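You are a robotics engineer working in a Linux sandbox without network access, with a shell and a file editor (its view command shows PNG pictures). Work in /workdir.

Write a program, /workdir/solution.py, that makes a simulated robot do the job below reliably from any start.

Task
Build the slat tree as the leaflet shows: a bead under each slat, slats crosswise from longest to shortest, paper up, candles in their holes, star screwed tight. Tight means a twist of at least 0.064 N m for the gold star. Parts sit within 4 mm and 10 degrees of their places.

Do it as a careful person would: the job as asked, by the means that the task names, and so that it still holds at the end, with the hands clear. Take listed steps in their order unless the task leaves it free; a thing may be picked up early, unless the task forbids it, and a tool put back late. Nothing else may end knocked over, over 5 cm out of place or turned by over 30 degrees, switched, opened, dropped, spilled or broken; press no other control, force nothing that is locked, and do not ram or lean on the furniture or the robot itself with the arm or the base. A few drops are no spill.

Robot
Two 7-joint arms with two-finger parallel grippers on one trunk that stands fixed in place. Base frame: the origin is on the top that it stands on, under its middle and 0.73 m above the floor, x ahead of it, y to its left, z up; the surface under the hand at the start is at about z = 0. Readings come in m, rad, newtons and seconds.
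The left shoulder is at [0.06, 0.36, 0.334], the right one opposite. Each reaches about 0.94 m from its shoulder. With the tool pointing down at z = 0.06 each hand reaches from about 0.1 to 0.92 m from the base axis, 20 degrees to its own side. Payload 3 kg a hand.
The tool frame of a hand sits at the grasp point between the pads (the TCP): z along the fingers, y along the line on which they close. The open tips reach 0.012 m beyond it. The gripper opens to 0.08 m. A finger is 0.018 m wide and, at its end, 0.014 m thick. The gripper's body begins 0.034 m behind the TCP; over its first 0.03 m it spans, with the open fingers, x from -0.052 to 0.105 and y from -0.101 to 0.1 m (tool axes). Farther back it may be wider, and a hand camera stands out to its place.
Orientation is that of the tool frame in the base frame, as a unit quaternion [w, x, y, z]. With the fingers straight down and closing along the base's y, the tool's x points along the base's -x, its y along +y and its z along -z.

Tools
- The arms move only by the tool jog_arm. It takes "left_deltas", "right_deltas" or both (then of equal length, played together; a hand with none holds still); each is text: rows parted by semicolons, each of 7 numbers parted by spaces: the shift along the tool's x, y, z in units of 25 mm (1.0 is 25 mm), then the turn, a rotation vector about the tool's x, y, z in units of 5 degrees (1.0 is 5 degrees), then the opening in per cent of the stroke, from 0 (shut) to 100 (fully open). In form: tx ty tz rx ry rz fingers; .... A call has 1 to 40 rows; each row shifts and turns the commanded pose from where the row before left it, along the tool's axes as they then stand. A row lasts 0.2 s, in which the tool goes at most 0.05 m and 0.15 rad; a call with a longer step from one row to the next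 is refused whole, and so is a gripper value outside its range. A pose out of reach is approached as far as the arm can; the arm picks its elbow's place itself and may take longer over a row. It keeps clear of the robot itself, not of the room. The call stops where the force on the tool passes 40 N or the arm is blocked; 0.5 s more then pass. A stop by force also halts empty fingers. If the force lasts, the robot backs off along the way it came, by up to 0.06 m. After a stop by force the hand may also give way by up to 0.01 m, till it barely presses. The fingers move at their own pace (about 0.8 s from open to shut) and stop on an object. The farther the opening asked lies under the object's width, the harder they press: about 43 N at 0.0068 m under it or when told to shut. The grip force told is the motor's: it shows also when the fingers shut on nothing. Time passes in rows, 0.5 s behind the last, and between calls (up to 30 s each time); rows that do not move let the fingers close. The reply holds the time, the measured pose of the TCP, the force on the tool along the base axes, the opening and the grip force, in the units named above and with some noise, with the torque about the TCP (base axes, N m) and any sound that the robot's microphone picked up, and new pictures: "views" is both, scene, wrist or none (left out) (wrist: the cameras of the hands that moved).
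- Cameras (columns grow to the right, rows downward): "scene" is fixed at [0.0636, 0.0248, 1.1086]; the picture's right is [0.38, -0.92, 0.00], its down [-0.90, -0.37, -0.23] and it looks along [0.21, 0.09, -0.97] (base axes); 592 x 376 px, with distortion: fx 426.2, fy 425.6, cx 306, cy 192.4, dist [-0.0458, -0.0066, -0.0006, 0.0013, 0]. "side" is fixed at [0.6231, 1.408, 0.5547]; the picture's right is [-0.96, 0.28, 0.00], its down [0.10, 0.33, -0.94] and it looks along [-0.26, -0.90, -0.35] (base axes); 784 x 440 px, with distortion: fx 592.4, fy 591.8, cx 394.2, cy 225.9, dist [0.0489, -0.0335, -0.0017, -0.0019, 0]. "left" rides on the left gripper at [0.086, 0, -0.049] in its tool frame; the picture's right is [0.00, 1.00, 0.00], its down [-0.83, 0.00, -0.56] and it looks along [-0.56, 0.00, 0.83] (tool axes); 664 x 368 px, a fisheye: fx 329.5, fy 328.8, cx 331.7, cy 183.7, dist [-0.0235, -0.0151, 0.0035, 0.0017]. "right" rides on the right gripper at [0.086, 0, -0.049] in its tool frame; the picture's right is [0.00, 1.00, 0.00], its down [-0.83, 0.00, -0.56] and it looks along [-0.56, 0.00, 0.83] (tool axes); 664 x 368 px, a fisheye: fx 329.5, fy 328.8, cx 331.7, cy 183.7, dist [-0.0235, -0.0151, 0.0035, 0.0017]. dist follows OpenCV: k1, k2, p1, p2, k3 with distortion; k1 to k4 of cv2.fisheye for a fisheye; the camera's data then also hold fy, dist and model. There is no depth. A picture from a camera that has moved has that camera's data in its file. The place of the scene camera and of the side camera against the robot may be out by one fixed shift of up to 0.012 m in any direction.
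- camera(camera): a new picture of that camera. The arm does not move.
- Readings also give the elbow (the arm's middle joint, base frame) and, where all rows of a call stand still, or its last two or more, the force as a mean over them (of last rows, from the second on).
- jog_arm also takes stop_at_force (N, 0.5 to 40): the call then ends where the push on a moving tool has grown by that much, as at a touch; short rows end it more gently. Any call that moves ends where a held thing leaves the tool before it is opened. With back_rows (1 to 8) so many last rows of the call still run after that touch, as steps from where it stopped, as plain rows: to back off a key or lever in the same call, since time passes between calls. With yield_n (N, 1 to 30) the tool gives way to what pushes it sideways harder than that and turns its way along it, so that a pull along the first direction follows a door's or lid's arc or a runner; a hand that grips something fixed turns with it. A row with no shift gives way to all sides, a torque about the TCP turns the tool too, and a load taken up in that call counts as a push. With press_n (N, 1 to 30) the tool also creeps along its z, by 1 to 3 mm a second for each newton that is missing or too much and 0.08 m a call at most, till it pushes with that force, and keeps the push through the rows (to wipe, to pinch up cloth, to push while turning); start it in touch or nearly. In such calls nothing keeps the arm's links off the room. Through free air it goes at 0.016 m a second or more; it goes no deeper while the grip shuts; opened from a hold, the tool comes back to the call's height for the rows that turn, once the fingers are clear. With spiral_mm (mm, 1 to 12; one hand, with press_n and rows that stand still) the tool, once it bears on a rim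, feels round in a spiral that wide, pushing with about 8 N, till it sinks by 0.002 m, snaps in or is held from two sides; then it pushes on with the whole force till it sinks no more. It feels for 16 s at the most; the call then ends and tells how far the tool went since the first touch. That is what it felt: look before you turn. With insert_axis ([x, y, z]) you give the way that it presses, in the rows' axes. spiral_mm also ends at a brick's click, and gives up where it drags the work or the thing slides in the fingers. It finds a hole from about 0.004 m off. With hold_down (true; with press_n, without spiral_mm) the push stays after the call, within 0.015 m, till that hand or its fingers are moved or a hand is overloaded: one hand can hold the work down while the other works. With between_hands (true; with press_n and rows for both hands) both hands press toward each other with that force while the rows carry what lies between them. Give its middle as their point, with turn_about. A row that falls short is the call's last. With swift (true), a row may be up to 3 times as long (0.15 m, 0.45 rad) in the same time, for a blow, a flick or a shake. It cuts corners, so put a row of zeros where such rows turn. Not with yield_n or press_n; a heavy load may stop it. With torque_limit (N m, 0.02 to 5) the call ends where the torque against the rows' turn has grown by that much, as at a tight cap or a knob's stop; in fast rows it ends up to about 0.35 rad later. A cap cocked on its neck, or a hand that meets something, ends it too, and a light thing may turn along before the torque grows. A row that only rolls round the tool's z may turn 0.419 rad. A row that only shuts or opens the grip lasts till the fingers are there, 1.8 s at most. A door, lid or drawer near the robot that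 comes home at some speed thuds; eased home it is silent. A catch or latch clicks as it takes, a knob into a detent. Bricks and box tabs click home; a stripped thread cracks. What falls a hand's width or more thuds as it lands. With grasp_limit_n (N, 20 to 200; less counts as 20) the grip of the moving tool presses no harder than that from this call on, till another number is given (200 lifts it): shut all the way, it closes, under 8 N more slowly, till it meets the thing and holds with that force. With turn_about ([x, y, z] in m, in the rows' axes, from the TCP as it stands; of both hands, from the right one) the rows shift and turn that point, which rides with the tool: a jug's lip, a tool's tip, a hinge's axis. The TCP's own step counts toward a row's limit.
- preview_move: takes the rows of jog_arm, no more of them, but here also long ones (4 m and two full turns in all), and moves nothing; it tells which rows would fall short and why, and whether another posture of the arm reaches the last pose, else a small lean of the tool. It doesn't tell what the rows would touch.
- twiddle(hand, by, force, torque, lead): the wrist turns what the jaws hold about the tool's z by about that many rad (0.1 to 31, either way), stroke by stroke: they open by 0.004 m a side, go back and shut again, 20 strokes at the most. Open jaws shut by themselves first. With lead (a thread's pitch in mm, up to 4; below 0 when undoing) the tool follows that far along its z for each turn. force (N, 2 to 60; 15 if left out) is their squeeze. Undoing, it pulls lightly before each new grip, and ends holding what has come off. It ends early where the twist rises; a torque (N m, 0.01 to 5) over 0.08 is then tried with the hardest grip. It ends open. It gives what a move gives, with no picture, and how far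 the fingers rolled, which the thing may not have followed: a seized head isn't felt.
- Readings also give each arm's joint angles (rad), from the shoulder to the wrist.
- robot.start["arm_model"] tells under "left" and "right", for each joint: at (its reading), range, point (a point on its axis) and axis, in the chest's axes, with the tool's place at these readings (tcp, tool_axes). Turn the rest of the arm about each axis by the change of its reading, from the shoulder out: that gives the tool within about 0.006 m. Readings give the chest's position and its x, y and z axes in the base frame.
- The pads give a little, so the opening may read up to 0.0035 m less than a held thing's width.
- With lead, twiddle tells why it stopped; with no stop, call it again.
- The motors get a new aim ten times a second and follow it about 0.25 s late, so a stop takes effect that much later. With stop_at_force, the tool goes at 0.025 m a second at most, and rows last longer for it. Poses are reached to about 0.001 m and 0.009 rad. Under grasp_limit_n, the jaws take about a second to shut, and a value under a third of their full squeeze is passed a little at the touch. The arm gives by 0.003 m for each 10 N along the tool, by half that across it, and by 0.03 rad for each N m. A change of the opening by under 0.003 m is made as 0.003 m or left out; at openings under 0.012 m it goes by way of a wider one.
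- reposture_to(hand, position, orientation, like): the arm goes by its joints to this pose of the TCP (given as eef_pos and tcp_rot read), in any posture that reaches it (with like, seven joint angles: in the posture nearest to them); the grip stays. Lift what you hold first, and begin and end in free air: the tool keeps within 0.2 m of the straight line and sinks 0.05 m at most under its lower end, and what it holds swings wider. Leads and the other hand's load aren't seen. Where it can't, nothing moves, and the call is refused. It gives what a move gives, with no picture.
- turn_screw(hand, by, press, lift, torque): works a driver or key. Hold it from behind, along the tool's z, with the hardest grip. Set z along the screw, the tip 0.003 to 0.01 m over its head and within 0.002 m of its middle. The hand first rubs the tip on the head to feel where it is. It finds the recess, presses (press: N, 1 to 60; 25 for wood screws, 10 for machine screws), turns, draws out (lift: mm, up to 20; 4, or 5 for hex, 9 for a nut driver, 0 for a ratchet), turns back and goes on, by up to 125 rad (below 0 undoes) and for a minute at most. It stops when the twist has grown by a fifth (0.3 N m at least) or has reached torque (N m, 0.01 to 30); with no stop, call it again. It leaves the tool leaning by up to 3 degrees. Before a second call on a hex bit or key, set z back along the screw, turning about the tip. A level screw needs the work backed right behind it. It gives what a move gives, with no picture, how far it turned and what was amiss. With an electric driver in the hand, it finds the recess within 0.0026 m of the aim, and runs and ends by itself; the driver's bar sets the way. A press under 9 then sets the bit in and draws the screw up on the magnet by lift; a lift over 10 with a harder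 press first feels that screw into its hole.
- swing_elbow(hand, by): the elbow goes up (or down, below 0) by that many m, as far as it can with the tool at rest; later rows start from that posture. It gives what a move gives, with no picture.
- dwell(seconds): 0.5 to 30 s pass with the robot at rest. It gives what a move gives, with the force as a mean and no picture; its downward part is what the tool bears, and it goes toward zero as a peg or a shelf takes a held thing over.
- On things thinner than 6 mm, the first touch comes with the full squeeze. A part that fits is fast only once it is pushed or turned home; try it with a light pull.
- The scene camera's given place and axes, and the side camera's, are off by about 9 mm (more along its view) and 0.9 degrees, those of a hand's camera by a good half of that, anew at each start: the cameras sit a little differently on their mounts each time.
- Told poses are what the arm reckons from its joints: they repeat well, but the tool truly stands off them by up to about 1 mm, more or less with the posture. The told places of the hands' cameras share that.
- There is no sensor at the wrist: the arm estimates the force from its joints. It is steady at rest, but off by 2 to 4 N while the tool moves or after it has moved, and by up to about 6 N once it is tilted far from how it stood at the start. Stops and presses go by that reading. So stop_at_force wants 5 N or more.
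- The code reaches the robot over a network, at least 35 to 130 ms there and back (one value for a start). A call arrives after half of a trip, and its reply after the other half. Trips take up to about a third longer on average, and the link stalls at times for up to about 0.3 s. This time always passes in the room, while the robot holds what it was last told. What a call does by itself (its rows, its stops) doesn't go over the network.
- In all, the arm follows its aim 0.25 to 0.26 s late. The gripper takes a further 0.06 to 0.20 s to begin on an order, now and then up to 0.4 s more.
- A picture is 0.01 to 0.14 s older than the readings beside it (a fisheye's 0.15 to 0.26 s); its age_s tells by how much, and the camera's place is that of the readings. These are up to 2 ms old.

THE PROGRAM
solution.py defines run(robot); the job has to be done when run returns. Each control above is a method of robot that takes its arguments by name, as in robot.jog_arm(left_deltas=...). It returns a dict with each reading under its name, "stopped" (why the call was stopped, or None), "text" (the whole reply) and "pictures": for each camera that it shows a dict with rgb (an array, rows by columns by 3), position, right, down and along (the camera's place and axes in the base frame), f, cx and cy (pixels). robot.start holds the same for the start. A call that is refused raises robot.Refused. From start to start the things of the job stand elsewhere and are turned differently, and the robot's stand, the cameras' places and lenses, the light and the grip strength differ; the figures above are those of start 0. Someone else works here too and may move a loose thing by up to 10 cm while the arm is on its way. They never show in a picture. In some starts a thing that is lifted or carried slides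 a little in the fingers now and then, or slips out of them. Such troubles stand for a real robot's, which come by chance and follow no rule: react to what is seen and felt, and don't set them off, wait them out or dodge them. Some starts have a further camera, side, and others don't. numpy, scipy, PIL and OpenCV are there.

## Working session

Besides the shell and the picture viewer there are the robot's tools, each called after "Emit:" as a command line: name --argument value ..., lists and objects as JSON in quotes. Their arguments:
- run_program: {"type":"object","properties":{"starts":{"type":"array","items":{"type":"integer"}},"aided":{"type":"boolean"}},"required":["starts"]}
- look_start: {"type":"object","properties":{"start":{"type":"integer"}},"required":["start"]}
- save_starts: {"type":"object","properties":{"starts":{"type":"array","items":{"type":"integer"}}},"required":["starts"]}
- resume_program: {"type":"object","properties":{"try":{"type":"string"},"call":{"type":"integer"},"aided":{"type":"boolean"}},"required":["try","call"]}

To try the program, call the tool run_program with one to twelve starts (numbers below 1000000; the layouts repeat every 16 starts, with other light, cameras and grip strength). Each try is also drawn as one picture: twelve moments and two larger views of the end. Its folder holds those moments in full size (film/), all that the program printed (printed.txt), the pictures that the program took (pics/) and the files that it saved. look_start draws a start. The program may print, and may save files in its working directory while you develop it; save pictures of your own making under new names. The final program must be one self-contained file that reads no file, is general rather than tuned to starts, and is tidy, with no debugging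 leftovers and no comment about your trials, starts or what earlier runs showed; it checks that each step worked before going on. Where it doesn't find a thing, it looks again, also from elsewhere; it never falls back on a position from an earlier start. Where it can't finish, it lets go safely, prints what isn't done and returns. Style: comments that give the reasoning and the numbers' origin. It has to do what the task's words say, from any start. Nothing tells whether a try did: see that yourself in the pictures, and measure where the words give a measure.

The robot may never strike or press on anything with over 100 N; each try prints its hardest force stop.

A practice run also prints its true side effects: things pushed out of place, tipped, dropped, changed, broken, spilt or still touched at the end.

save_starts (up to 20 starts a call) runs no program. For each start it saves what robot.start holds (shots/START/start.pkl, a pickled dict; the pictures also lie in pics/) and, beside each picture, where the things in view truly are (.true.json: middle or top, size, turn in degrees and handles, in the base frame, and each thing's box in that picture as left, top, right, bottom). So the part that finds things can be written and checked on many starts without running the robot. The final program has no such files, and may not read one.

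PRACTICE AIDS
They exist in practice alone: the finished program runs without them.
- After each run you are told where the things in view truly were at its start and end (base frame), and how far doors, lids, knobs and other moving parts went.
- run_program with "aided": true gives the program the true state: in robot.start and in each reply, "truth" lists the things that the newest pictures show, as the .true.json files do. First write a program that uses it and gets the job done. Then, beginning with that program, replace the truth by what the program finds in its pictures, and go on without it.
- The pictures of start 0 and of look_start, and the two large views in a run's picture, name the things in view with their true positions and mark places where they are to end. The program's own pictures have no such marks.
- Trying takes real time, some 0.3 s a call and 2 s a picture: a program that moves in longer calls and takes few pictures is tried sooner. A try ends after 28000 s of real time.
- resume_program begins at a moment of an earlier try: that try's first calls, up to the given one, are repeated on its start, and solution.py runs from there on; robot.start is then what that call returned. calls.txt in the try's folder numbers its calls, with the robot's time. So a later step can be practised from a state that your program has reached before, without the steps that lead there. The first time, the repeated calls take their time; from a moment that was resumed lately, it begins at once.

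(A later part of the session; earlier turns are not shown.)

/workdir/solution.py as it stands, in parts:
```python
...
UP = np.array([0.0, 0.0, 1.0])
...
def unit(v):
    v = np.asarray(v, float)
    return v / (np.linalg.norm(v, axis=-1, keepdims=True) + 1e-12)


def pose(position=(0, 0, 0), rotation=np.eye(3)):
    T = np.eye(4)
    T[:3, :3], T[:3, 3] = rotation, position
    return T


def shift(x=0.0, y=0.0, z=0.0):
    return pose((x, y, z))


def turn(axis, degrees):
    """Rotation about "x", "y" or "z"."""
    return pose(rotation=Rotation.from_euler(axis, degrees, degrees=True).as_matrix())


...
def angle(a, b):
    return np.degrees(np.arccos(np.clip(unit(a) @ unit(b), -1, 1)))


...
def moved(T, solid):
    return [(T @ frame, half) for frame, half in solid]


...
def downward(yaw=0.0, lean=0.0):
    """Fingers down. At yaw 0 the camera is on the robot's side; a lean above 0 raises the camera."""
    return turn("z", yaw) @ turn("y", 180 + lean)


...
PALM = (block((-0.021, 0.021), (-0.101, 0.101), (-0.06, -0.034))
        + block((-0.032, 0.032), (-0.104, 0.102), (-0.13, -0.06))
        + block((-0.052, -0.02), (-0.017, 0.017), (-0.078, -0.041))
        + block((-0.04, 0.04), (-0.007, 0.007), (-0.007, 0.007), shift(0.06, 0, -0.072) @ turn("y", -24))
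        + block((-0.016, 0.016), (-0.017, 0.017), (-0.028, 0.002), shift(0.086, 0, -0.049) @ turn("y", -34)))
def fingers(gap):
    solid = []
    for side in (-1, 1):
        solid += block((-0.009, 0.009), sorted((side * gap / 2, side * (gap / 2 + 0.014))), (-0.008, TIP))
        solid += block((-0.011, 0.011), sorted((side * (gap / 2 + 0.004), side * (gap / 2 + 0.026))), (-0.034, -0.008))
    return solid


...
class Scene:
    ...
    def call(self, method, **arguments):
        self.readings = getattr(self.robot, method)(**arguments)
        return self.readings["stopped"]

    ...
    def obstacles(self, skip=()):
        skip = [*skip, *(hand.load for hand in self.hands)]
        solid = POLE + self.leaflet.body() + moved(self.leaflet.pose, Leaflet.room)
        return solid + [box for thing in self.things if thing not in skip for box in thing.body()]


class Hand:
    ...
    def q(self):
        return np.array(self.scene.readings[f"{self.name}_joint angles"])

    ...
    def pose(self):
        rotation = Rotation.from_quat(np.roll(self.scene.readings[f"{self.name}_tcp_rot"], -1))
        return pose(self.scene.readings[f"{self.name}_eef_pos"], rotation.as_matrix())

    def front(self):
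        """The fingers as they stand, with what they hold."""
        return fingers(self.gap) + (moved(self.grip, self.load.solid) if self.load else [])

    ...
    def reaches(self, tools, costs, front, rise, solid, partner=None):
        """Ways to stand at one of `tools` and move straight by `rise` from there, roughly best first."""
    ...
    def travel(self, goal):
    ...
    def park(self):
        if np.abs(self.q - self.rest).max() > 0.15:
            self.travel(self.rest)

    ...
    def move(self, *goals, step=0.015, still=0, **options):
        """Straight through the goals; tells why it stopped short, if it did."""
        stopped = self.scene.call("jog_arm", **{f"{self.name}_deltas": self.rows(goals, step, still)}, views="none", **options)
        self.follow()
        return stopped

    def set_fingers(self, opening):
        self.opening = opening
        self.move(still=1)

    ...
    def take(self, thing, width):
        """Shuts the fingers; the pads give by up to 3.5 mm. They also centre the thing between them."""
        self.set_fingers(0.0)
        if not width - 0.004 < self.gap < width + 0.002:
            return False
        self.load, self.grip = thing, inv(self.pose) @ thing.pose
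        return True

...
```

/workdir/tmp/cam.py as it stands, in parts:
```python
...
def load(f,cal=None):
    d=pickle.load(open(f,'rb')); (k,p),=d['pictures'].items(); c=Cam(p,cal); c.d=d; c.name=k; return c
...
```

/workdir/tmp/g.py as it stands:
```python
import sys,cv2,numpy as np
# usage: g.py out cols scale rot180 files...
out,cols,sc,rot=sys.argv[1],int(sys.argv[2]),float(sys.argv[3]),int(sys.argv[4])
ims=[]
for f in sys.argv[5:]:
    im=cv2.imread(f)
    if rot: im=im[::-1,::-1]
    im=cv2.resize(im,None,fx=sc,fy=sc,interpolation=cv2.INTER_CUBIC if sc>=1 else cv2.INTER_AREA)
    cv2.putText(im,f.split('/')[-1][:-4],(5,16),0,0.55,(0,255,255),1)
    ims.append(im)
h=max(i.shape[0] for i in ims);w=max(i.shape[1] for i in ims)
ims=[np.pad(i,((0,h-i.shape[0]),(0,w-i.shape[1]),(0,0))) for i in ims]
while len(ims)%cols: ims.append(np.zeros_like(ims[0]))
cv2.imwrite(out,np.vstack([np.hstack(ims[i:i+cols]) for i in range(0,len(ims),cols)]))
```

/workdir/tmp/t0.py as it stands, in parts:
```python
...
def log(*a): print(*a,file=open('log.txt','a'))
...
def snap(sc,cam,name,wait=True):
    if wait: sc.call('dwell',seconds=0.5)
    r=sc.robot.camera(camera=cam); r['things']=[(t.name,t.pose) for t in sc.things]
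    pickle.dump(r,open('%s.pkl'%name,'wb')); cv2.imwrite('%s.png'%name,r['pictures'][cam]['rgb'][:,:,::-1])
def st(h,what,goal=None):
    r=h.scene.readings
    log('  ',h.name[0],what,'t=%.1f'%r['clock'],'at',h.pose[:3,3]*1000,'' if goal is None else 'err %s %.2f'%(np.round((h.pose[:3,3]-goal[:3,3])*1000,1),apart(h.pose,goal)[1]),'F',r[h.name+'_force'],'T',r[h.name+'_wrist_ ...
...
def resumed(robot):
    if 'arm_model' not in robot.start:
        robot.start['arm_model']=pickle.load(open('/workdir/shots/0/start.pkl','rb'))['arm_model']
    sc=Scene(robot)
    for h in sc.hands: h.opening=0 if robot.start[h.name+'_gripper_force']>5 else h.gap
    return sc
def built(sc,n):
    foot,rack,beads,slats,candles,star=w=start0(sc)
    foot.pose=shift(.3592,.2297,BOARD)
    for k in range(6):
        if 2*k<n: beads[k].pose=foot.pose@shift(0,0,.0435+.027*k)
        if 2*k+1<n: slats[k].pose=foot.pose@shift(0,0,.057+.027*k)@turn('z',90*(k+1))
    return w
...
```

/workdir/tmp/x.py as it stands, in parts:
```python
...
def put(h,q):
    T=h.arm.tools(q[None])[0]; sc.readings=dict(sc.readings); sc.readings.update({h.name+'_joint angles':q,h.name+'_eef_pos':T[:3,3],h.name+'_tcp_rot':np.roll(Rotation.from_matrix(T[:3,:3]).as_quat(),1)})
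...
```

View /workdir/tmp/a.png

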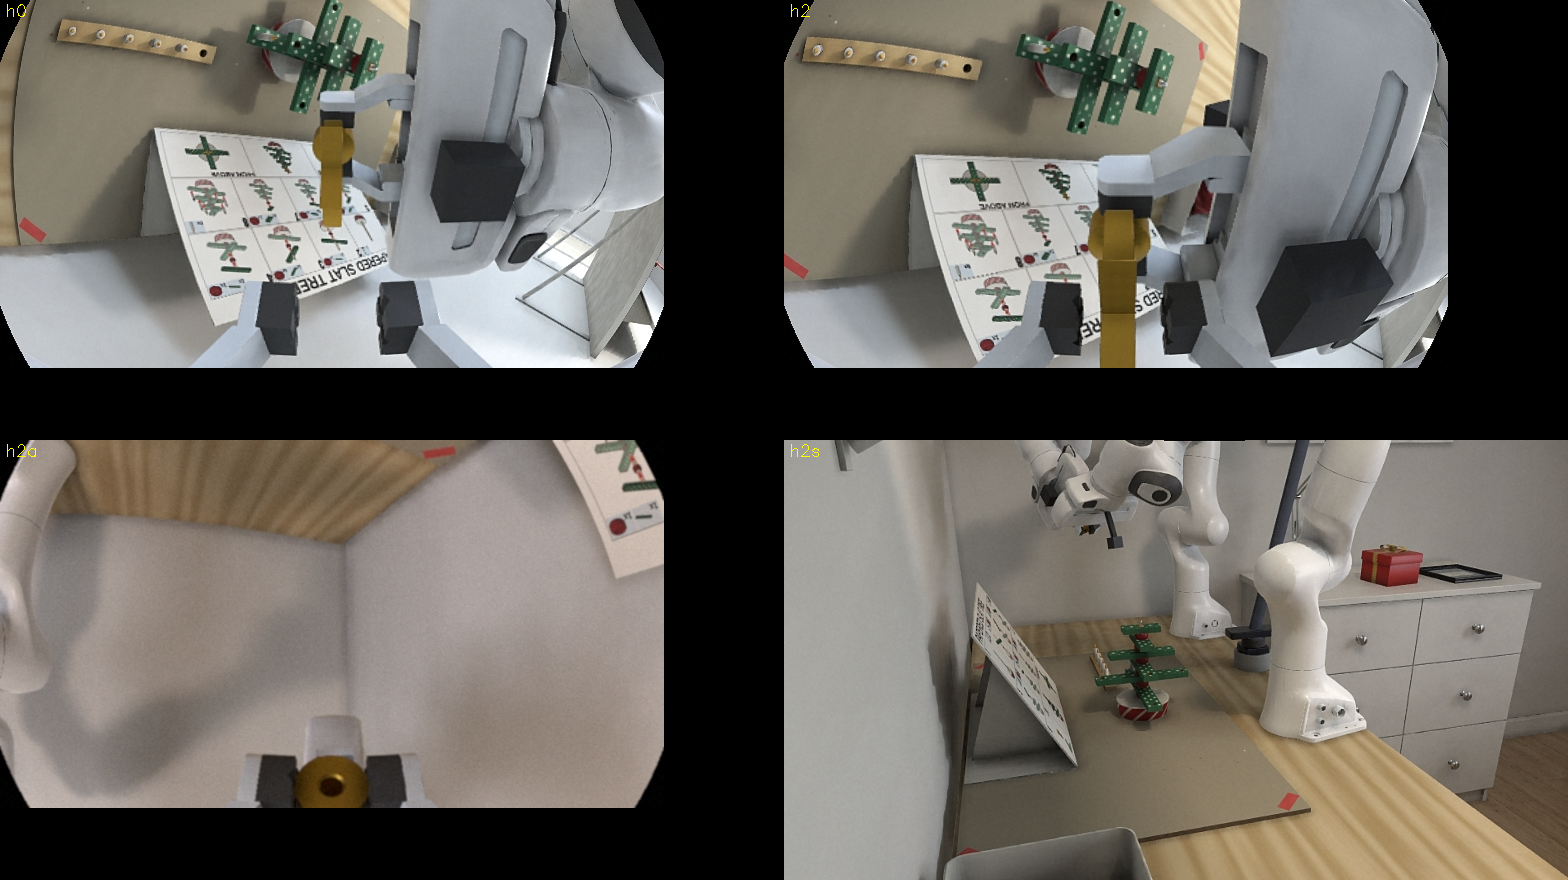

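```bash
cd /workdir; cat > tmp/t1.py <<'E'
def run(robot):
    sc=resumed(robot); foot,rack,beads,slats,candles,star=built(sc,12)
    candles[0].pose=slats[0].pose@shift(-.1,0,-.003)
    A,B=sc.hands
    _,G=pickle.load(open('/workdir/runs/015_start0/G.pkl','rb'))
    star.pose=B.pose@inv(G)
    log(B.take(star,.008)); st(B,'take'); st(A,'A')
    A.set_fingers(.04); st(B,'free'); snap(sc,'left','k0'); snap(sc,'right','k0r')
    A.move(A.pose@shift(0,0,-.03)); snap(sc,'left','k1')
    A.move(A.pose@shift(0,0,-.03)); snap(sc,'left','k2')
    A.move(A.pose@shift(0,0,-.03)); snap(sc,'left','k3')
    A.park()
    seats=np.array([foot.pose@shift(0,0,.215)@turn('z',a) for a in range(0,360,15)])
    rs=list(B.reaches(seats@inv(B.grip),np.zeros(len(seats)),B.front(),.04*UP,sc.obstacles([foot])))
    for r in rs[:12]: log(r.cost,r.index,r.posture)
    log(B.arm.low,B.arm.high)
    r=min(rs,key=lambda r:r.cost+3*abs(r.posture[6]-(B.arm.low[6]+B.arm.high[6])/2+1.6))
    B.travel(r.posture); st(B,'hover',r.high); snap(sc,'right','s0')
    B.move(r.tool); st(B,'near',r.tool); snap(sc,'right','s1'); snap(sc,'side','s1s')
    # the left hand looks on from the side
    tools=np.array([shift(*star.place)@downward(y,-e)@shift(0,0,-.07) for y in range(0,360,15) for e in (30,45,60)])
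    n=star.pose[:3,1]
    costs=[3*(1-abs(unit(T[:3,2]*[1,1,0])@n))+abs(angle(-T[:3,2],UP)-45)/30 for T in tools]
    tools[:,:3,3]+=-.05*tools[:,:3,2]-.02*tools[:,:3,0]
    a=next(A.reaches(tools,costs,fingers(.04),np.zeros(3),sc.obstacles()+moved(B.pose,PALM+B.front()),partner=B.q),None)
    if a is not None:
        A.travel(a.posture); st(A,'look'); snap(sc,'left','s1l')
    pickle.dump((r.tool,B.grip),open('put.pkl','wb'))
E
cat src/*.py tmp/t0.py tmp/t1.py > solution.py
```

```text
(no output)
```

Emit:
resume_program --try "015_start0" --call 420

```text
start 0: the program ran to its end; ended at 604 s after 29 calls; force stops 0; side effects: st star is still touched; picture: runs/016_start0/film.png
truly, at the start (base frame, m): red spacer bead middle [0.317, 0.059, 0.017], turned -56.0 degrees; longest tree slat middle [0.374, 0.5, 0.015], turned -90.0 degrees; red spacer bead middle [0.173, 0.044, 0.012], turned 54.0 degrees; extra long tree slat middle [0.173, 0.491, 0.013], turned 82.0 degrees; red spacer bead middle [0.389, 0.136, 0.017], turned 84.0 degrees; long tree slat middle [0.439, 0.49, 0.015], turned -90.0 degrees; red spacer bead middle [0.175, 0.149, 0.013], turned -88.0 degrees; medium tree slat middle [0.322, 0.551, 0.015], turned -97.0 degrees; red spacer bead middle [0.25, -0.069, 0.017], turned -70.0 degrees; short tree slat middle [0.265, -0.199, 0.015], turned 127.0 degrees; red spacer bead middle [0.48, 0.111, 0.017], turned -25.0 degrees; shortest tree slat middle [0.53, 0.531, 0.015], turned 132.0 degrees; wooden peg candle middle [0.404, 0.07, 0.034], turned -90.0 degrees; wooden peg candle middle [0.404, 0.028, 0.034], turned -90.0 degrees; wooden peg candle middle [0.404, -0.014, 0.034], turned -90.0 degrees; wooden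 peg candle middle [0.404, -0.056, 0.034], turned -90.0 degrees
truly, at the end (base frame, m): red spacer bead middle [0.36, 0.23, 0.079], turned -87.0 degrees; longest tree slat middle [0.359, 0.23, 0.066], turned -90.0 degrees; red spacer bead middle [0.36, 0.23, 0.16], turned -39.0 degrees; extra long tree slat middle [0.359, 0.23, 0.093], turned 0.0 degrees; red spacer bead middle [0.358, 0.23, 0.052], turned 84.0 degrees; long tree slat middle [0.359, 0.23, 0.119], turned 90.0 degrees; red spacer bead middle [0.359, 0.231, 0.133], turned -82.0 degrees; medium tree slat middle [0.359, 0.23, 0.146], turned 180.0 degrees; red spacer bead middle [0.359, 0.231, 0.187], turned -100.0 degrees; short tree slat middle [0.359, 0.231, 0.173], turned -90.0 degrees; red spacer bead middle [0.358, 0.23, 0.106], turned 5.0 degrees; shortest tree slat middle [0.359, 0.23, 0.2], turned 180.0 degrees; wooden peg candle middle [0.359, 0.129, 0.09], turned -60.0 degrees; wooden peg candle middle [0.404, 0.028, 0.034], turned -90.0 degrees; wooden peg candle middle [0.404, -0.014, 0.034], turned -90.0 degrees; wooden peg candle middle [0.404, -0.056, 0.034], turned -90.0 degrees
```

```bash
cd /workdir; cat runs/016_start0/log.txt; tail -3 runs/016_start0/calls.txt; ls runs/016_start0; python tmp/g.py tmp/a.png 3 0.9 0 runs/016_start0/{k0,k1,k2,k3,k0r,s0,s1,s1l,s1s}.png
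```

```text
True
   r take t=570.4 at [445.8 -30.9 407.2]  F [3.2, 0.6, 1.9] T [0.02, 0.34, 0.02] gap 0.0092  
   l A t=570.4 at [429.7  -0.6 379.8]  F [-1.4, -0.8, -0.8] T [0.15, -0.04, 0.08] gap 0.0207  
   r free t=571.4 at [445.6 -30.9 406.9]  F [2.2, 1.1, 0.9] T [0.02, 0.17, 0.11] gap 0.009  
1.0844805220979268 3 [ 0.938   0.3711  0.1906  1.633  -0.0744  1.1455  0.3686]
1.0846025868024878 4 [ 0.9382  0.3712  0.1905  1.6329 -0.0747  1.1458  0.107 ]
1.0847091250662062 5 [ 0.9384  0.3711  0.1905  1.6329 -0.075   1.146  -0.1545]
1.0847928281609622 6 [ 0.9385  0.371   0.1904  1.633  -0.0753  1.146  -0.4161]
1.084847950765391 7 [ 0.9386  0.3709  0.1904  1.6333 -0.0756  1.1459 -0.6776]
1.0848595674155694 9 [ 0.9387  0.3704  0.1904  1.634  -0.0762  1.1453 -1.2009]
1.0848707136578002 8 [ 0.9387  0.3707  0.1904  1.6336 -0.076   1.1457 -0.9392]
1.0884039495734998 2 [ 0.9378  0.371   0.1907  1.6333 -0.0742  1.1451  0.6302]
1.1047711347845948 3 [1.1011 0.3654 0.0001 1.6335 0.001  1.1436 0.3227]
1.1049170515166176 4 [1.1012 0.3654 0.0001 1.6334 0.0007 1.1439 0.0611]
1.1050318142713234 5 [ 1.1014  0.3654  0.0001  1.6334  0.0004  1.144  -0.2004]
1.1051075185953112 6 [ 1.1016  0.3653  0.      1.6335  0.0001  1.144  -0.462 ]
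[-2.8623 -1.7279 -2.8623  0.1047 -2.8623 -0.576  -3.6477] [2.8623 1.7279 2.8623 3.0369 2.8623 3.1241 2.0769]
   r hover t=592.0 at [359.3 229.6 308.3] err [0.2 0.  0.1] 0.29 F [-0.1, -0.5, 1.3] T [-0.06, -0.03, -0.02] gap 0.009  
   r near t=594.4 at [359.2 229.7 268. ] err [ 0.1  0.1 -0.2] 0.42 F [1.5, 0.9, 1.5] T [-0.2, 0.17, 0.03] gap 0.009  
   l look t=602.7 at [405.5 310.9 301.5]  F [0.9, -2.3, 3.0] T [0.27, 0.24, 0.15] gap 0.0398  
447 602.7 s reposture_to
448 603.8 s dwell
449 603.8 s camera
calls.txt
film
film.png
k0.pkl
k0.png
k0r.pkl
k0r.png
k1.pkl
k1.png
k2.pkl
k2.png
k3.pkl
k3.png
log.txt
pics
printed.txt
put.pkl
s0.pkl
s0.png
s1.pkl
s1.png
s1l.pkl
s1l.png
s1s.pkl
s1s.png
solution.py
```

View /workdir/tmp/a.png

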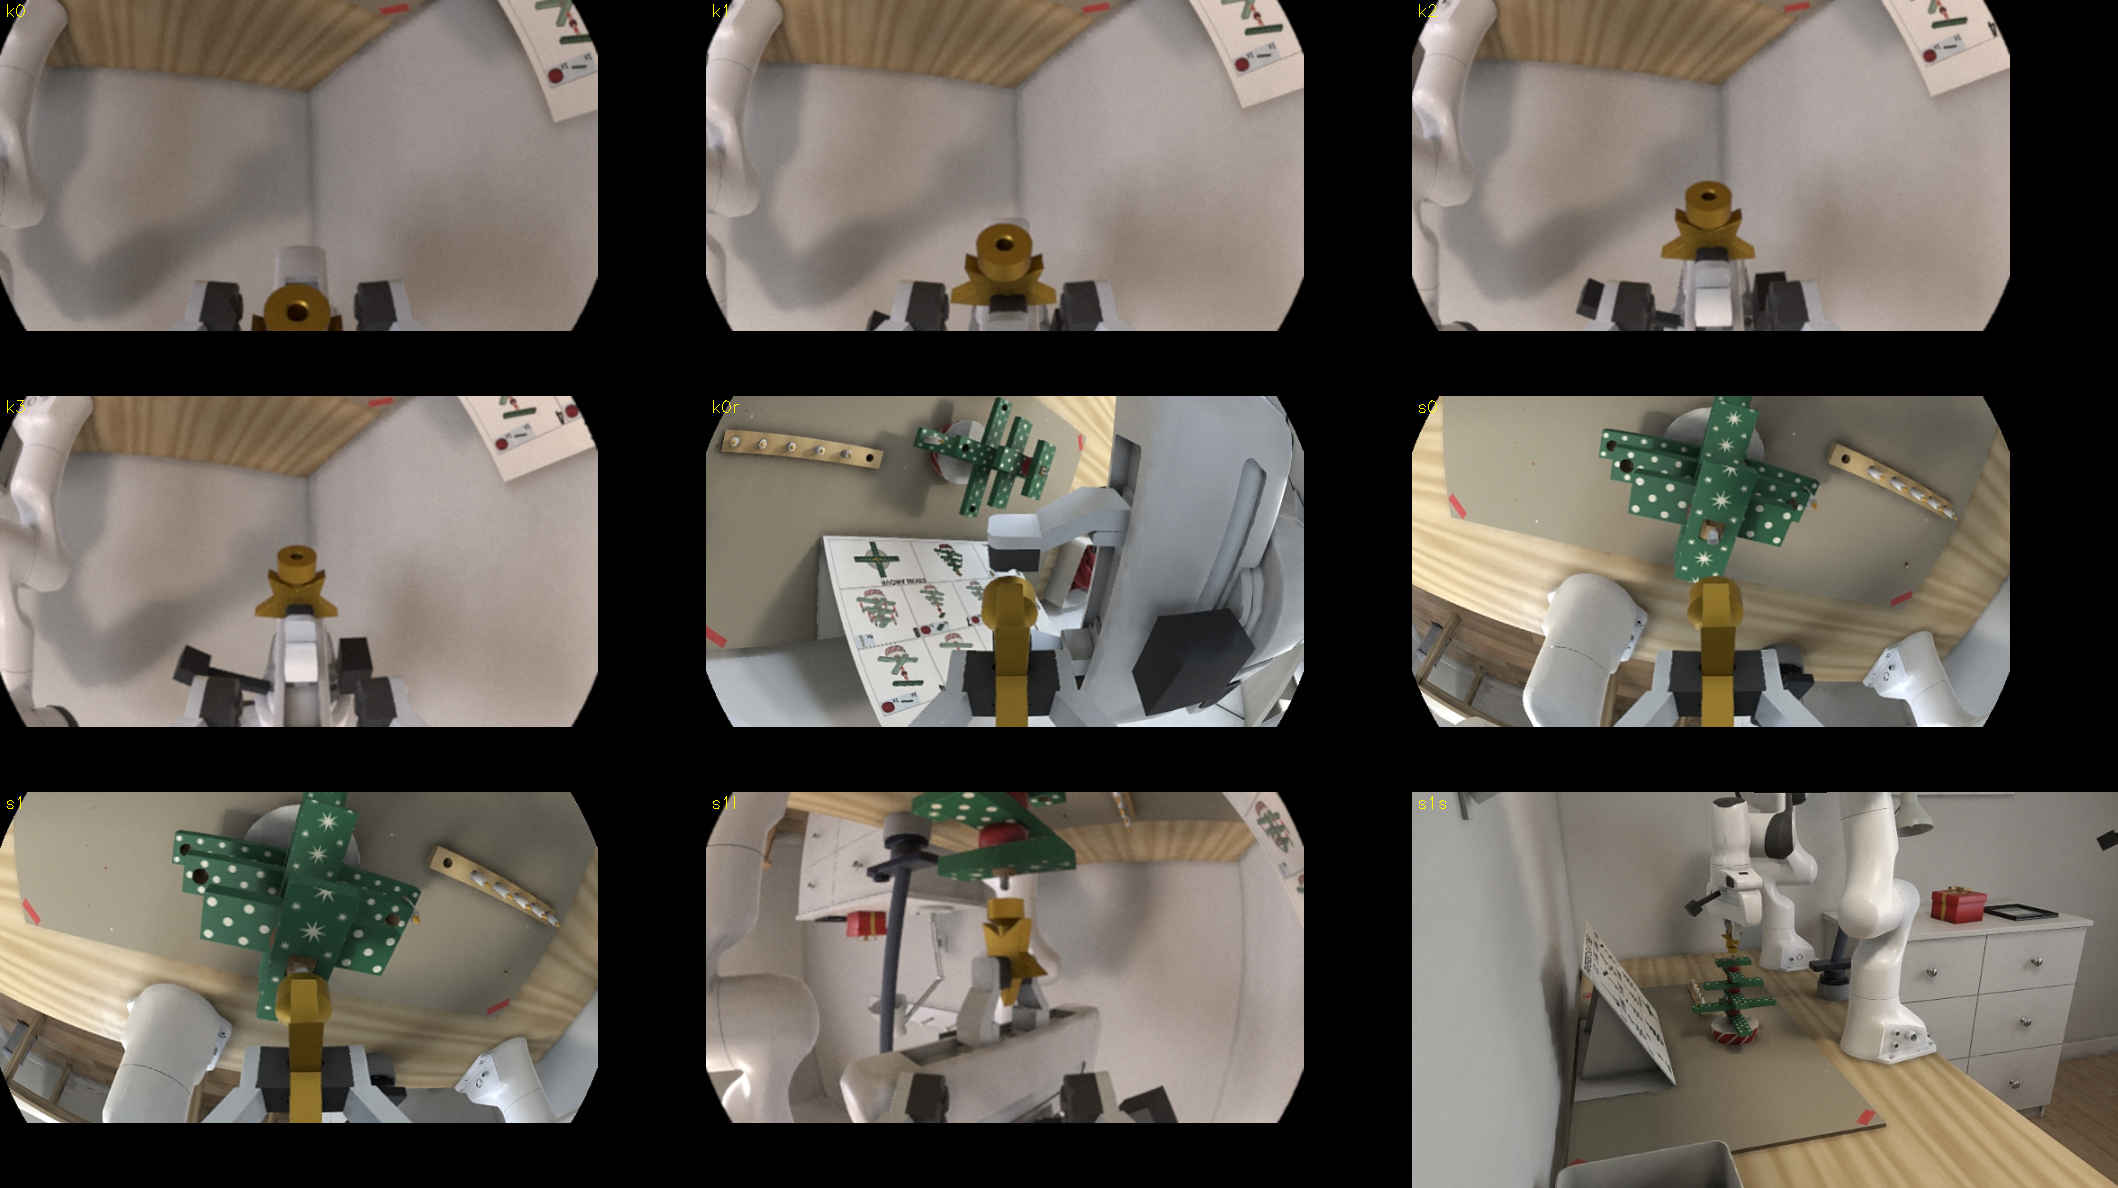

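```bash
cd /workdir
cat > tmp/t1.py <<'E'
def roll(B,deg,rate=15,still=0,**opt):
    n=int(np.ceil(abs(deg)/rate))
    rows=['0 0 0 0 0 %.4f %.2f'%(deg/n/5,B.opening/.0008)]*n+['0 0 0 0 0 0 %.2f'%(B.opening/.0008)]*still
    return B.scene.call('jog_arm',**{B.name+'_deltas':';'.join(rows)},views='none',**opt)
def run(robot):
    sc=resumed(robot); foot,rack,beads,slats,candles,star=built(sc,12)
    A,B=sc.hands
    T,g=pickle.load(open('/workdir/runs/016_start0/put.pkl','rb'))
    B.move(shift(0,0,-.012)@T,stop_at_force=5); st(B,'touch'); log(sc.readings['text']); snap(sc,'left','a0')
    roll(B,0.01,still=3,press_n=5); st(B,'press'); log(sc.readings['text']); snap(sc,'left','a1')
    for i in range(4):
        roll(B,45,press_n=5); st(B,'turn'); log(B.q[6],sc.readings['text'][:300]); snap(sc,'left','b%d'%i)
E
cat src/*.py tmp/t0.py tmp/t1.py > solution.py
```

```text
(no output)
```

Emit:
resume_program --try "016_start0" --call 449

```text
start 0: the program ran to its end; ended at 619 s after 18 calls; force stops 3, the hardest at 59 N; side effects: st star is still touched; picture: runs/017_start0/film.png
truly, at the start (base frame, m): red spacer bead middle [0.317, 0.059, 0.017], turned -56.0 degrees; longest tree slat middle [0.374, 0.5, 0.015], turned -90.0 degrees; red spacer bead middle [0.173, 0.044, 0.012], turned 54.0 degrees; extra long tree slat middle [0.173, 0.491, 0.013], turned 82.0 degrees; red spacer bead middle [0.389, 0.136, 0.017], turned 84.0 degrees; long tree slat middle [0.439, 0.49, 0.015], turned -90.0 degrees; red spacer bead middle [0.175, 0.149, 0.013], turned -88.0 degrees; medium tree slat middle [0.322, 0.551, 0.015], turned -97.0 degrees; red spacer bead middle [0.25, -0.069, 0.017], turned -70.0 degrees; short tree slat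 middle [0.265, -0.199, 0.015], turned 127.0 degrees; red spacer bead middle [0.48, 0.111, 0.017], turned -25.0 degrees; shortest tree slat middle [0.53, 0.531, 0.015], turned 132.0 degrees; wooden peg candle middle [0.404, 0.07, 0.034], turned -90.0 degrees; wooden peg candle middle [0.404, 0.028, 0.034], turned -90.0 degrees; wooden peg candle middle [0.404, -0.014, 0.034], turned -90.0 degrees; wooden peg candle middle [0.404, -0.056, 0.034], turned -90.0 degrees
truly, at the end (base frame, m): red spacer bead middle [0.331, 0.227, 0.088], turned -118.0 degrees; longest tree slat middle [0.332, 0.225, 0.075], turned -121.0 degrees; red spacer bead middle [0.322, 0.242, 0.167], turned -70.0 degrees; extra long tree slat middle [0.329, 0.23, 0.101], turned -30.0 degrees; red spacer bead middle [0.333, 0.223, 0.062], turned 55.0 degrees; long tree slat middle [0.326, 0.235, 0.127], turned 59.0 degrees; red spacer bead middle [0.325, 0.237, 0.14], turned -114.0 degrees; medium tree slat middle [0.323, 0.239, 0.154], turned 150.0 degrees; red spacer bead middle [0.319, 0.247, 0.193], turned -130.0 degrees; short tree slat middle [0.32, 0.244, 0.18], turned -121.0 degrees; red spacer bead middle [0.327, 0.232, 0.114], turned -25.0 degrees; shortest tree slat middle [0.317, 0.249, 0.206], turned 150.0 degrees; wooden peg candle middle [0.278, 0.143, 0.108], turned -91.0 degrees; wooden peg candle middle [0.404, 0.028, 0.034], turned -90.0 degrees; wooden peg candle middle [0.404, -0.014, 0.034], turned -90.0 degrees; wooden peg candle middle [0.404, -0.056, 0.034], turned -90.0 degrees
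```

```bash
cd /workdir; cat runs/017_start0/log.txt; python tmp/g.py tmp/a.png 3 0.9 1 runs/017_start0/{a0,a1,b0,b1,b2,b3}.png
```

```text
   r touch t=605.2 at [358.7 229.4 259.5]  F [-0.6, -0.2, 0.1] T [-0.09, 0.13, -0.11] gap 0.009 stopped in row 1 (right hand): the force on the tool changed by as muc 
clock: 605.2
left_eef_pos: [0.4051, 0.3115, 0.3015]
left_tcp_rot: [0.251, 0.75, 0.433, -0.432]
left_force: [0.3, -1.8, 2.6]
left_wrist_torque: [0.23, 0.22, 0.21]
left_finger_gap: 0.0398
left_gripper_force: 0.0
left_joint angles: [-0.25, -0.124, -0.007, 2.407, 0.67, 1.702, -2.569]
left_elbow: [0.1009, 0.371, 0.6581]
right_eef_pos: [0.3587, 0.2294, 0.2595]
right_tcp_rot: [-0.001, 0.992, 0.129, 0.001]
right_force: [-0.6, -0.2, 0.1]
right_wrist_torque: [-0.09, 0.13, -0.11]
right_finger_gap: 0.009
right_gripper_force: 43.4
right_joint angles: [1.18, 0.407, -0.091, 1.702, 0.042, 1.033, -2.325]
right_elbow: [0.143, -0.1769, 0.592]
right joints allow a turn about the tool's z of: [4.887, -1.396]
chest position: [0.0, 0.0, 0.3339]
chest axes: [[1.0, 0.0, 0.0], [0.0, 1.0, 0.0], [0.0, 0.0, 1.0]]
stopped in row 1 (right hand): the force on the tool changed by as much as was asked; the commanded pose now lies on the row's line, as far along as the tool got
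   r press t=607.7 at [358.5 229.5 259.5]  F [-1.4, -1.5, 5.3] T [-0.13, 0.14, -0.12] gap 0.009  
clock: 607.7
left_eef_pos: [0.4051, 0.3114, 0.3016]
left_tcp_rot: [0.251, 0.75, 0.433, -0.432]
left_force: [0.3, -1.7, 2.6]
left_mean force: [0.27, -1.76, 2.56]
left_wrist_torque: [0.24, 0.22, 0.2]
left_finger_gap: 0.0398
left_gripper_force: 0.0
left_joint angles: [-0.25, -0.124, -0.007, 2.409, 0.67, 1.702, -2.569]
left_elbow: [0.1009, 0.371, 0.6581]
right_eef_pos: [0.3585, 0.2295, 0.2595]
right_tcp_rot: [-0.001, 0.992, 0.129, 0.001]
right_force: [-1.4, -1.5, 5.3]
right_mean force: [-1.28, -1.28, 5.1]
right_wrist_torque: [-0.13, 0.14, -0.12]
right_finger_gap: 0.009
right_gripper_force: 43.3
right_joint angles: [1.18, 0.407, -0.089, 1.703, 0.04, 1.031, -2.323]
right_elbow: [0.1431, -0.1781, 0.592]
right joints allow a turn about the tool's z of: [4.887, -1.396]
chest position: [0.0, 0.0, 0.3339]
chest axes: [[1.0, 0.0, 0.0001], [0.0, 1.0, 0.0], [-0.0001, 0.0, 1.0]]
   r turn t=610.3 at [338.6 238.3 262.2]  F [0.4, 0.3, 1.6] T [-0.17, -0.15, 0.02] gap 0.009 stopped in row 3 (left hand): the force on the tool passed its limit a 
-1.67 clock: 610.3
left_eef_pos: [0.4173, 0.3108, 0.3057]
left_tcp_rot: [0.254, 0.753, 0.438, -0.421]
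left_force: [1.4, -0.2, 3.2]
left_wrist_torque: [0.09, 0.13, -0.13]
left_finger_gap: 0.0367
left_gripper_force: 0.1
left_joint angles: [-0.244, -0.115, -0.005, 2.381, 0.681, 1.689, -2.555]
left_elbow: [0.
   r turn t=612.7 at [320.8 250.3 263.4]  F [1.0, 3.4, -0.5] T [-0.38, -0.14, 0.51] gap 0.009 stopped in row 3 (left hand): the force on the tool passed its limit a 
-1.204 clock: 612.7
left_eef_pos: [0.4236, 0.3006, 0.3091]
left_tcp_rot: [0.251, 0.751, 0.443, -0.42]
left_force: [2.8, -4.5, 3.7]
left_wrist_torque: [0.12, 0.06, 0.08]
left_finger_gap: 0.0343
left_gripper_force: 0.2
left_joint angles: [-0.232, -0.115, 0.009, 2.372, 0.7, 1.677, -2.524]
left_elbow: [0.104, 
   r turn t=615.0 at [308.5 261.3 263.1]  F [1.6, 0.2, 0.4] T [-0.2, 0.07, -0.1] gap 0.009 stopped in row 3 (left hand): the force on the tool passed its limit a 
-0.827 clock: 615.0
left_eef_pos: [0.4251, 0.2897, 0.3112]
left_tcp_rot: [0.256, 0.747, 0.446, -0.42]
left_force: [0.8, -1.5, 2.5]
left_wrist_torque: [0.25, 0.06, -0.01]
left_finger_gap: 0.0269
left_gripper_force: 0.0
left_joint angles: [-0.222, -0.124, 0.017, 2.381, 0.728, 1.667, -2.508]
left_elbow: [0.10
   r turn t=617.4 at [310.7 260.6 263.2]  F [1.5, -0.8, 4.9] T [-0.39, -0.21, 0.02] gap 0.009  
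-0.059 clock: 617.4
left_eef_pos: [0.4249, 0.2895, 0.3114]
left_tcp_rot: [0.256, 0.748, 0.445, -0.42]
left_force: [0.2, -1.3, 1.8]
left_wrist_torque: [0.15, -0.11, -0.02]
left_finger_gap: 0.0267
left_gripper_force: 0.1
left_joint angles: [-0.222, -0.124, 0.017, 2.381, 0.728, 1.669, -2.512]
left_elbow: [0.1
```

View /workdir/tmp/a.png

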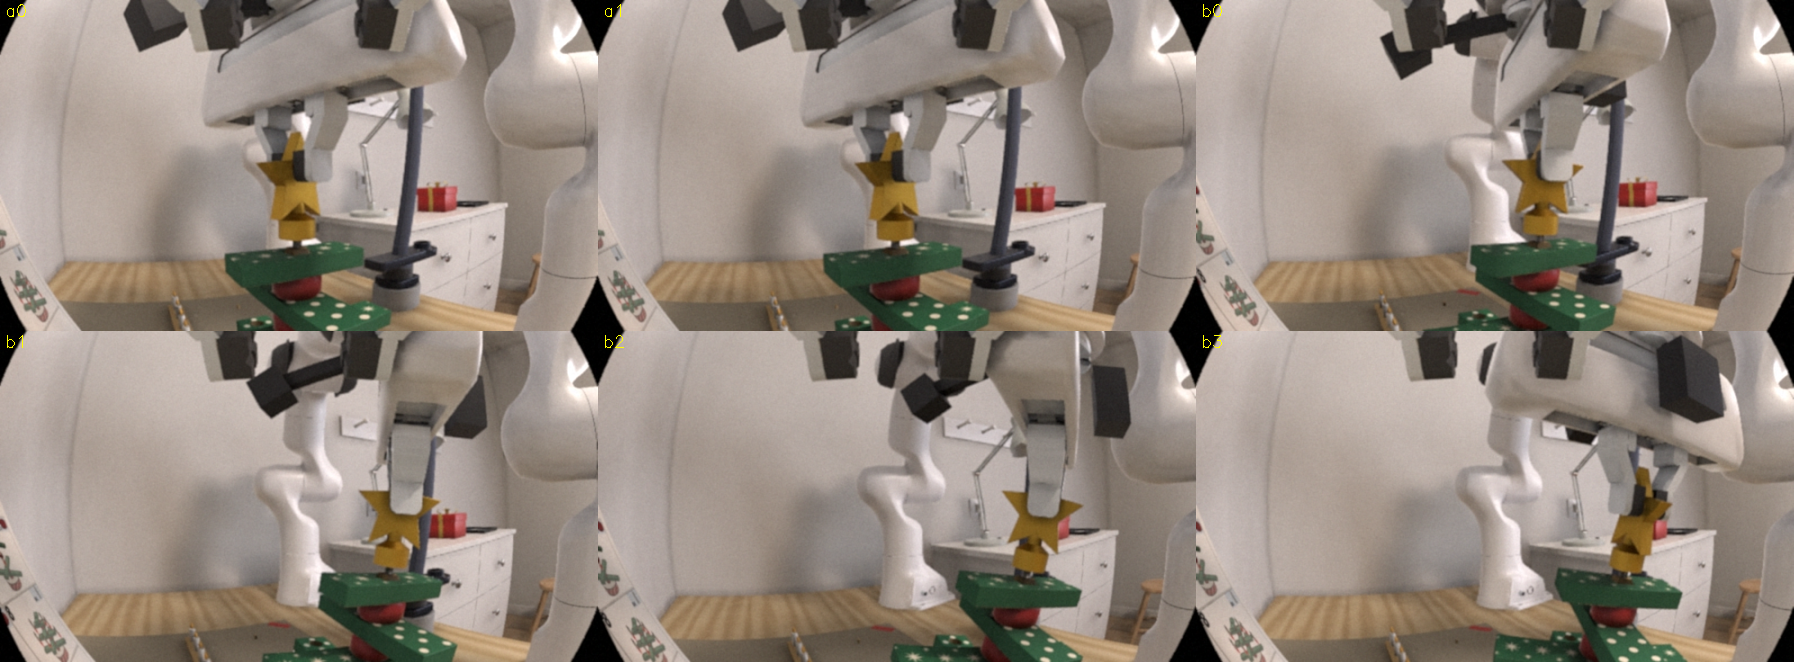

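```bash
cd /workdir; cat > tmp/t1.py <<'E'
def roll(B,deg,rate=15,still=0,**opt):
    n=int(np.ceil(abs(deg)/rate))
    rows=['0 0 0 0 0 %.4f %.2f'%(deg/n/5,B.opening/.0008)]*n+['0 0 0 0 0 0 %.2f'%(B.opening/.0008)]*still
    return B.scene.call('jog_arm',**{B.name+'_deltas':';'.join(rows)},views='none',**opt)
def run(robot):
    sc=resumed(robot); foot,rack,beads,slats,candles,star=built(sc,12)
    A,B=sc.hands
    A.move(shift(0,0,-.03)@A.pose@shift(0,0,-.075))
    T,g=pickle.load(open('/workdir/runs/016_start0/put.pkl','rb'))
    B.move(shift(0,0,-.012)@T,stop_at_force=5); st(B,'touch'); snap(sc,'left','a0')
    for k in range(8):
        for i in range(2):
            roll(B,90,press_n=5,still=2); st(B,'turn %.2f'%B.q[6])
        snap(sc,'left','b%d'%k)
        B.set_fingers(.07); st(B,'open'); roll(B,-180,rate=23); st(B,'back'); B.set_fingers(0); st(B,'shut')
E
cat src/*.py tmp/t0.py tmp/t1.py > solution.py
```

```text
(no output)
```

Emit:
resume_program --try "016_start0" --call 449

```text
start 0: the program ran to its end; ended at 696 s after 60 calls; force stops 0; side effects: st star is still touched; picture: runs/018_start0/film.png
truly, at the start (base frame, m): red spacer bead middle [0.317, 0.059, 0.017], turned -56.0 degrees; longest tree slat middle [0.374, 0.5, 0.015], turned -90.0 degrees; red spacer bead middle [0.173, 0.044, 0.012], turned 54.0 degrees; extra long tree slat middle [0.173, 0.491, 0.013], turned 82.0 degrees; red spacer bead middle [0.389, 0.136, 0.017], turned 84.0 degrees; long tree slat middle [0.439, 0.49, 0.015], turned -90.0 degrees; red spacer bead middle [0.175, 0.149, 0.013], turned -88.0 degrees; medium tree slat middle [0.322, 0.551, 0.015], turned -97.0 degrees; red spacer bead middle [0.25, -0.069, 0.017],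 turned -70.0 degrees; short tree slat middle [0.265, -0.199, 0.015], turned 127.0 degrees; red spacer bead middle [0.48, 0.111, 0.017], turned -25.0 degrees; shortest tree slat middle [0.53, 0.531, 0.015], turned 132.0 degrees; wooden peg candle middle [0.404, 0.07, 0.034], turned -90.0 degrees; wooden peg candle middle [0.404, 0.028, 0.034], turned -90.0 degrees; wooden peg candle middle [0.404, -0.014, 0.034], turned -90.0 degrees; wooden peg candle middle [0.404, -0.056, 0.034], turned -90.0 degrees
truly, at the end (base frame, m): red spacer bead middle [0.36, 0.229, 0.079], turned -88.0 degrees; longest tree slat middle [0.36, 0.229, 0.066], turned -91.0 degrees; red spacer bead middle [0.36, 0.23, 0.16], turned -40.0 degrees; extra long tree slat middle [0.359, 0.229, 0.093], turned -1.0 degrees; red spacer bead middle [0.358, 0.229, 0.052], turned 84.0 degrees; long tree slat middle [0.359, 0.23, 0.119], turned 89.0 degrees; red spacer bead middle [0.359, 0.23, 0.133], turned -82.0 degrees; medium tree slat middle [0.359, 0.23, 0.146], turned 179.0 degrees; red spacer bead middle [0.36, 0.23, 0.187], turned -90.0 degrees; short tree slat middle [0.359, 0.23, 0.173], turned -91.0 degrees; red spacer bead middle [0.359, 0.229, 0.106], turned 3.0 degrees; shortest tree slat middle [0.36, 0.23, 0.2], turned 179.0 degrees; wooden peg candle middle [0.358, 0.127, 0.09], turned -61.0 degrees; wooden peg candle middle [0.404, 0.028, 0.034], turned -90.0 degrees; wooden peg candle middle [0.404, -0.014, 0.034], turned -90.0 degrees; wooden peg candle middle [0.404, -0.056, 0.034], turned -90.0 degrees
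```

```bash
cd /workdir; cat runs/018_start0/log.txt; cat runs/018_start0/printed.txt; python tmp/g.py tmp/a.png 3 0.9 1 runs/018_start0/{a0,b0,b1,b3,b5,b7}.png
```

```text
   r touch t=606.9 at [358.3 229.2 259.5]  F [-0.5, 0.2, 0.6] T [-0.04, -0.1, 0.08] gap 0.009 stopped in row 1 (right hand): the force on the tool changed by as muc 
   r turn -0.79 t=610.2 at [358.4 230.3 259.4]  F [0.6, 3.1, 6.4] T [-0.33, 0.09, -0.02] gap 0.009  
   r turn 0.72 t=612.4 at [360.3 229.4 258.7]  F [2.2, 1.8, 4.1] T [-0.07, 0.05, 0.02] gap 0.009  
   r open t=615.8 at [360.8 229.5 258.2]  F [0.8, -0.1, 0.7] T [-0.04, 0.06, 0.0] gap 0.0699  
   r back t=618.0 at [359.1 229.  256. ]  F [0.3, 0.0, -0.1] T [-0.04, 0.01, 0.04] gap 0.0699  
   r shut t=619.4 at [358.9 229.5 255.9]  F [0.4, 2.2, -0.2] T [-0.07, 0.03, 0.0] gap 0.009  
   r turn -0.77 t=621.5 at [359.1 230.2 255.7]  F [0.4, 1.9, 4.4] T [-0.22, 0.22, -0.2] gap 0.009  
   r turn 0.75 t=623.7 at [359.5 229.8 255.5]  F [1.0, 2.9, 6.6] T [-0.29, 0.21, 0.0] gap 0.009  
   r open t=626.7 at [359.6 229.5 255.1]  F [0.1, 0.7, -0.4] T [0.06, -0.05, 0.0] gap 0.07  
   r back t=628.9 at [359.4 229.2 252.2]  F [1.5, -0.4, 0.3] T [-0.06, 0.1, -0.08] gap 0.07  
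   r shut t=630.5 at [359.3 229.6 252.2]  F [0.6, 1.4, 0.2] T [-0.05, 0.03, -0.04] gap 0.009  
   r turn -0.73 t=632.6 at [359.2 229.7 251.9]  F [1.4, 0.2, 5.1] T [0.01, -0.02, 0.07] gap 0.009  
   r turn 0.79 t=634.8 at [359.2 229.6 251.7]  F [1.9, 1.3, 4.6] T [-0.11, 0.15, 0.02] gap 0.009  
   r open t=637.9 at [359.3 229.5 251.7]  F [1.3, 0.6, -0.2] T [-0.07, 0.07, 0.03] gap 0.0704  
   r back t=640.1 at [358.8 229.1 248.9]  F [1.5, -0.5, -0.1] T [0.07, 0.11, -0.09] gap 0.0704  
   r shut t=641.5 at [358.8 229.4 248.9]  F [1.7, 1.0, -0.3] T [0.15, 0.12, -0.07] gap 0.009  
   r turn -0.70 t=643.7 at [359.1 229.8 248.7]  F [1.1, 1.5, 5.1] T [-0.28, 0.12, -0.08] gap 0.009  
   r turn 0.81 t=645.9 at [359.5 229.5 248.4]  F [3.5, -0.5, 6.6] T [-0.14, 0.37, -0.02] gap 0.009  
   r open t=648.8 at [359.5 229.4 248.2]  F [0.8, -0.9, 0.4] T [0.03, 0.13, 0.04] gap 0.0695  
   r back t=651.0 at [358.8 229.8 245.6]  F [1.9, 0.0, 1.3] T [-0.1, 0.17, 0.0] gap 0.0695  
   r shut t=652.6 at [358.7 229.5 245.3]  F [2.0, 1.6, 0.8] T [-0.16, 0.21, 0.0] gap 0.009  
   r turn -0.68 t=654.8 at [359.1 229.9 245.1]  F [0.0, 1.8, 5.8] T [-0.03, 0.22, -0.08] gap 0.009  
   r turn 0.84 t=656.9 at [359.5 229.5 244.6]  F [1.6, -0.9, 3.5] T [-0.01, -0.01, -0.05] gap 0.009  
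   r open t=659.9 at [359.4 229.5 244.5]  F [0.1, -0.6, -1.1] T [0.07, -0.06, -0.03] gap 0.0695  
   r back t=662.1 at [358.7 228.9 241.8]  F [1.7, 0.1, 0.9] T [-0.07, 0.0, -0.1] gap 0.0695  
   r shut t=663.7 at [358.4 229.3 241.9]  F [1.7, 1.5, 1.3] T [-0.05, 0.06, -0.17] gap 0.009  
   r turn -0.65 t=665.9 at [358.8 229.5 241.9]  F [1.5, 2.9, 5.3] T [-0.11, 0.14, 0.07] gap 0.009  
   r turn 0.85 t=668.0 at [359.7 229.3 241.6]  F [2.1, 2.5, 4.6] T [-0.03, 0.14, 0.08] gap 0.009  
   r open t=671.4 at [360.  229.4 241.2]  F [1.3, -0.2, 0.6] T [0.04, 0.07, 0.05] gap 0.0699  
   r back t=673.6 at [358.8 229.2 240.1]  F [-0.3, 1.4, 3.4] T [-0.13, 0.02, -0.03] gap 0.0699  
   r shut t=674.8 at [358.8 229.4 240.1]  F [-0.4, 0.0, 3.7] T [-0.05, 0.03, -0.01] gap 0.0313  
   r turn -0.64 t=677.0 at [359.3 229.7 239.9]  F [0.0, 3.1, 4.4] T [-0.11, -0.4, 0.03] gap 0.0313  
   r turn 0.86 t=679.2 at [359.6 228.8 239.7]  F [0.9, 1.8, 5.6] T [-0.39, -0.05, 0.03] gap 0.0311  
   r open t=681.5 at [359.2 228.7 239.7]  F [0.7, 1.1, 6.6] T [0.02, -0.05, 0.0] gap 0.07  
   r back t=683.7 at [359.3 230.2 240.3]  F [2.3, 2.3, 5.9] T [-0.14, 0.07, -0.05] gap 0.07  
   r shut t=684.9 at [359.4 229.9 240.2]  F [2.1, 2.3, 6.1] T [-0.12, 0.02, -0.06] gap 0.0299  
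   r turn -0.64 t=687.0 at [359.6 228.7 239.9]  F [2.7, 1.1, 5.3] T [-0.07, -0.1, -0.02] gap 0.0298  
   r turn 0.87 t=689.2 at [358.7 228.8 239.7]  F [1.2, 0.5, 5.8] T [-0.2, 0.12, 0.02] gap 0.0296  
   r open t=692.0 at [358.7 228.8 239.8]  F [1.7, 0.5, 1.1] T [-0.13, 0.13, 0.02] gap 0.0694  
   r back t=694.2 at [359.1 229.5 240.3]  F [1.1, 0.8, 4.2] T [-0.07, 0.13, 0.03] gap 0.0694  
   r shut t=695.6 at [359.  229.4 240.3]  F [0.1, 0.8, 3.8] T [-0.13, 0.02, 0.02] gap 0.009  
```

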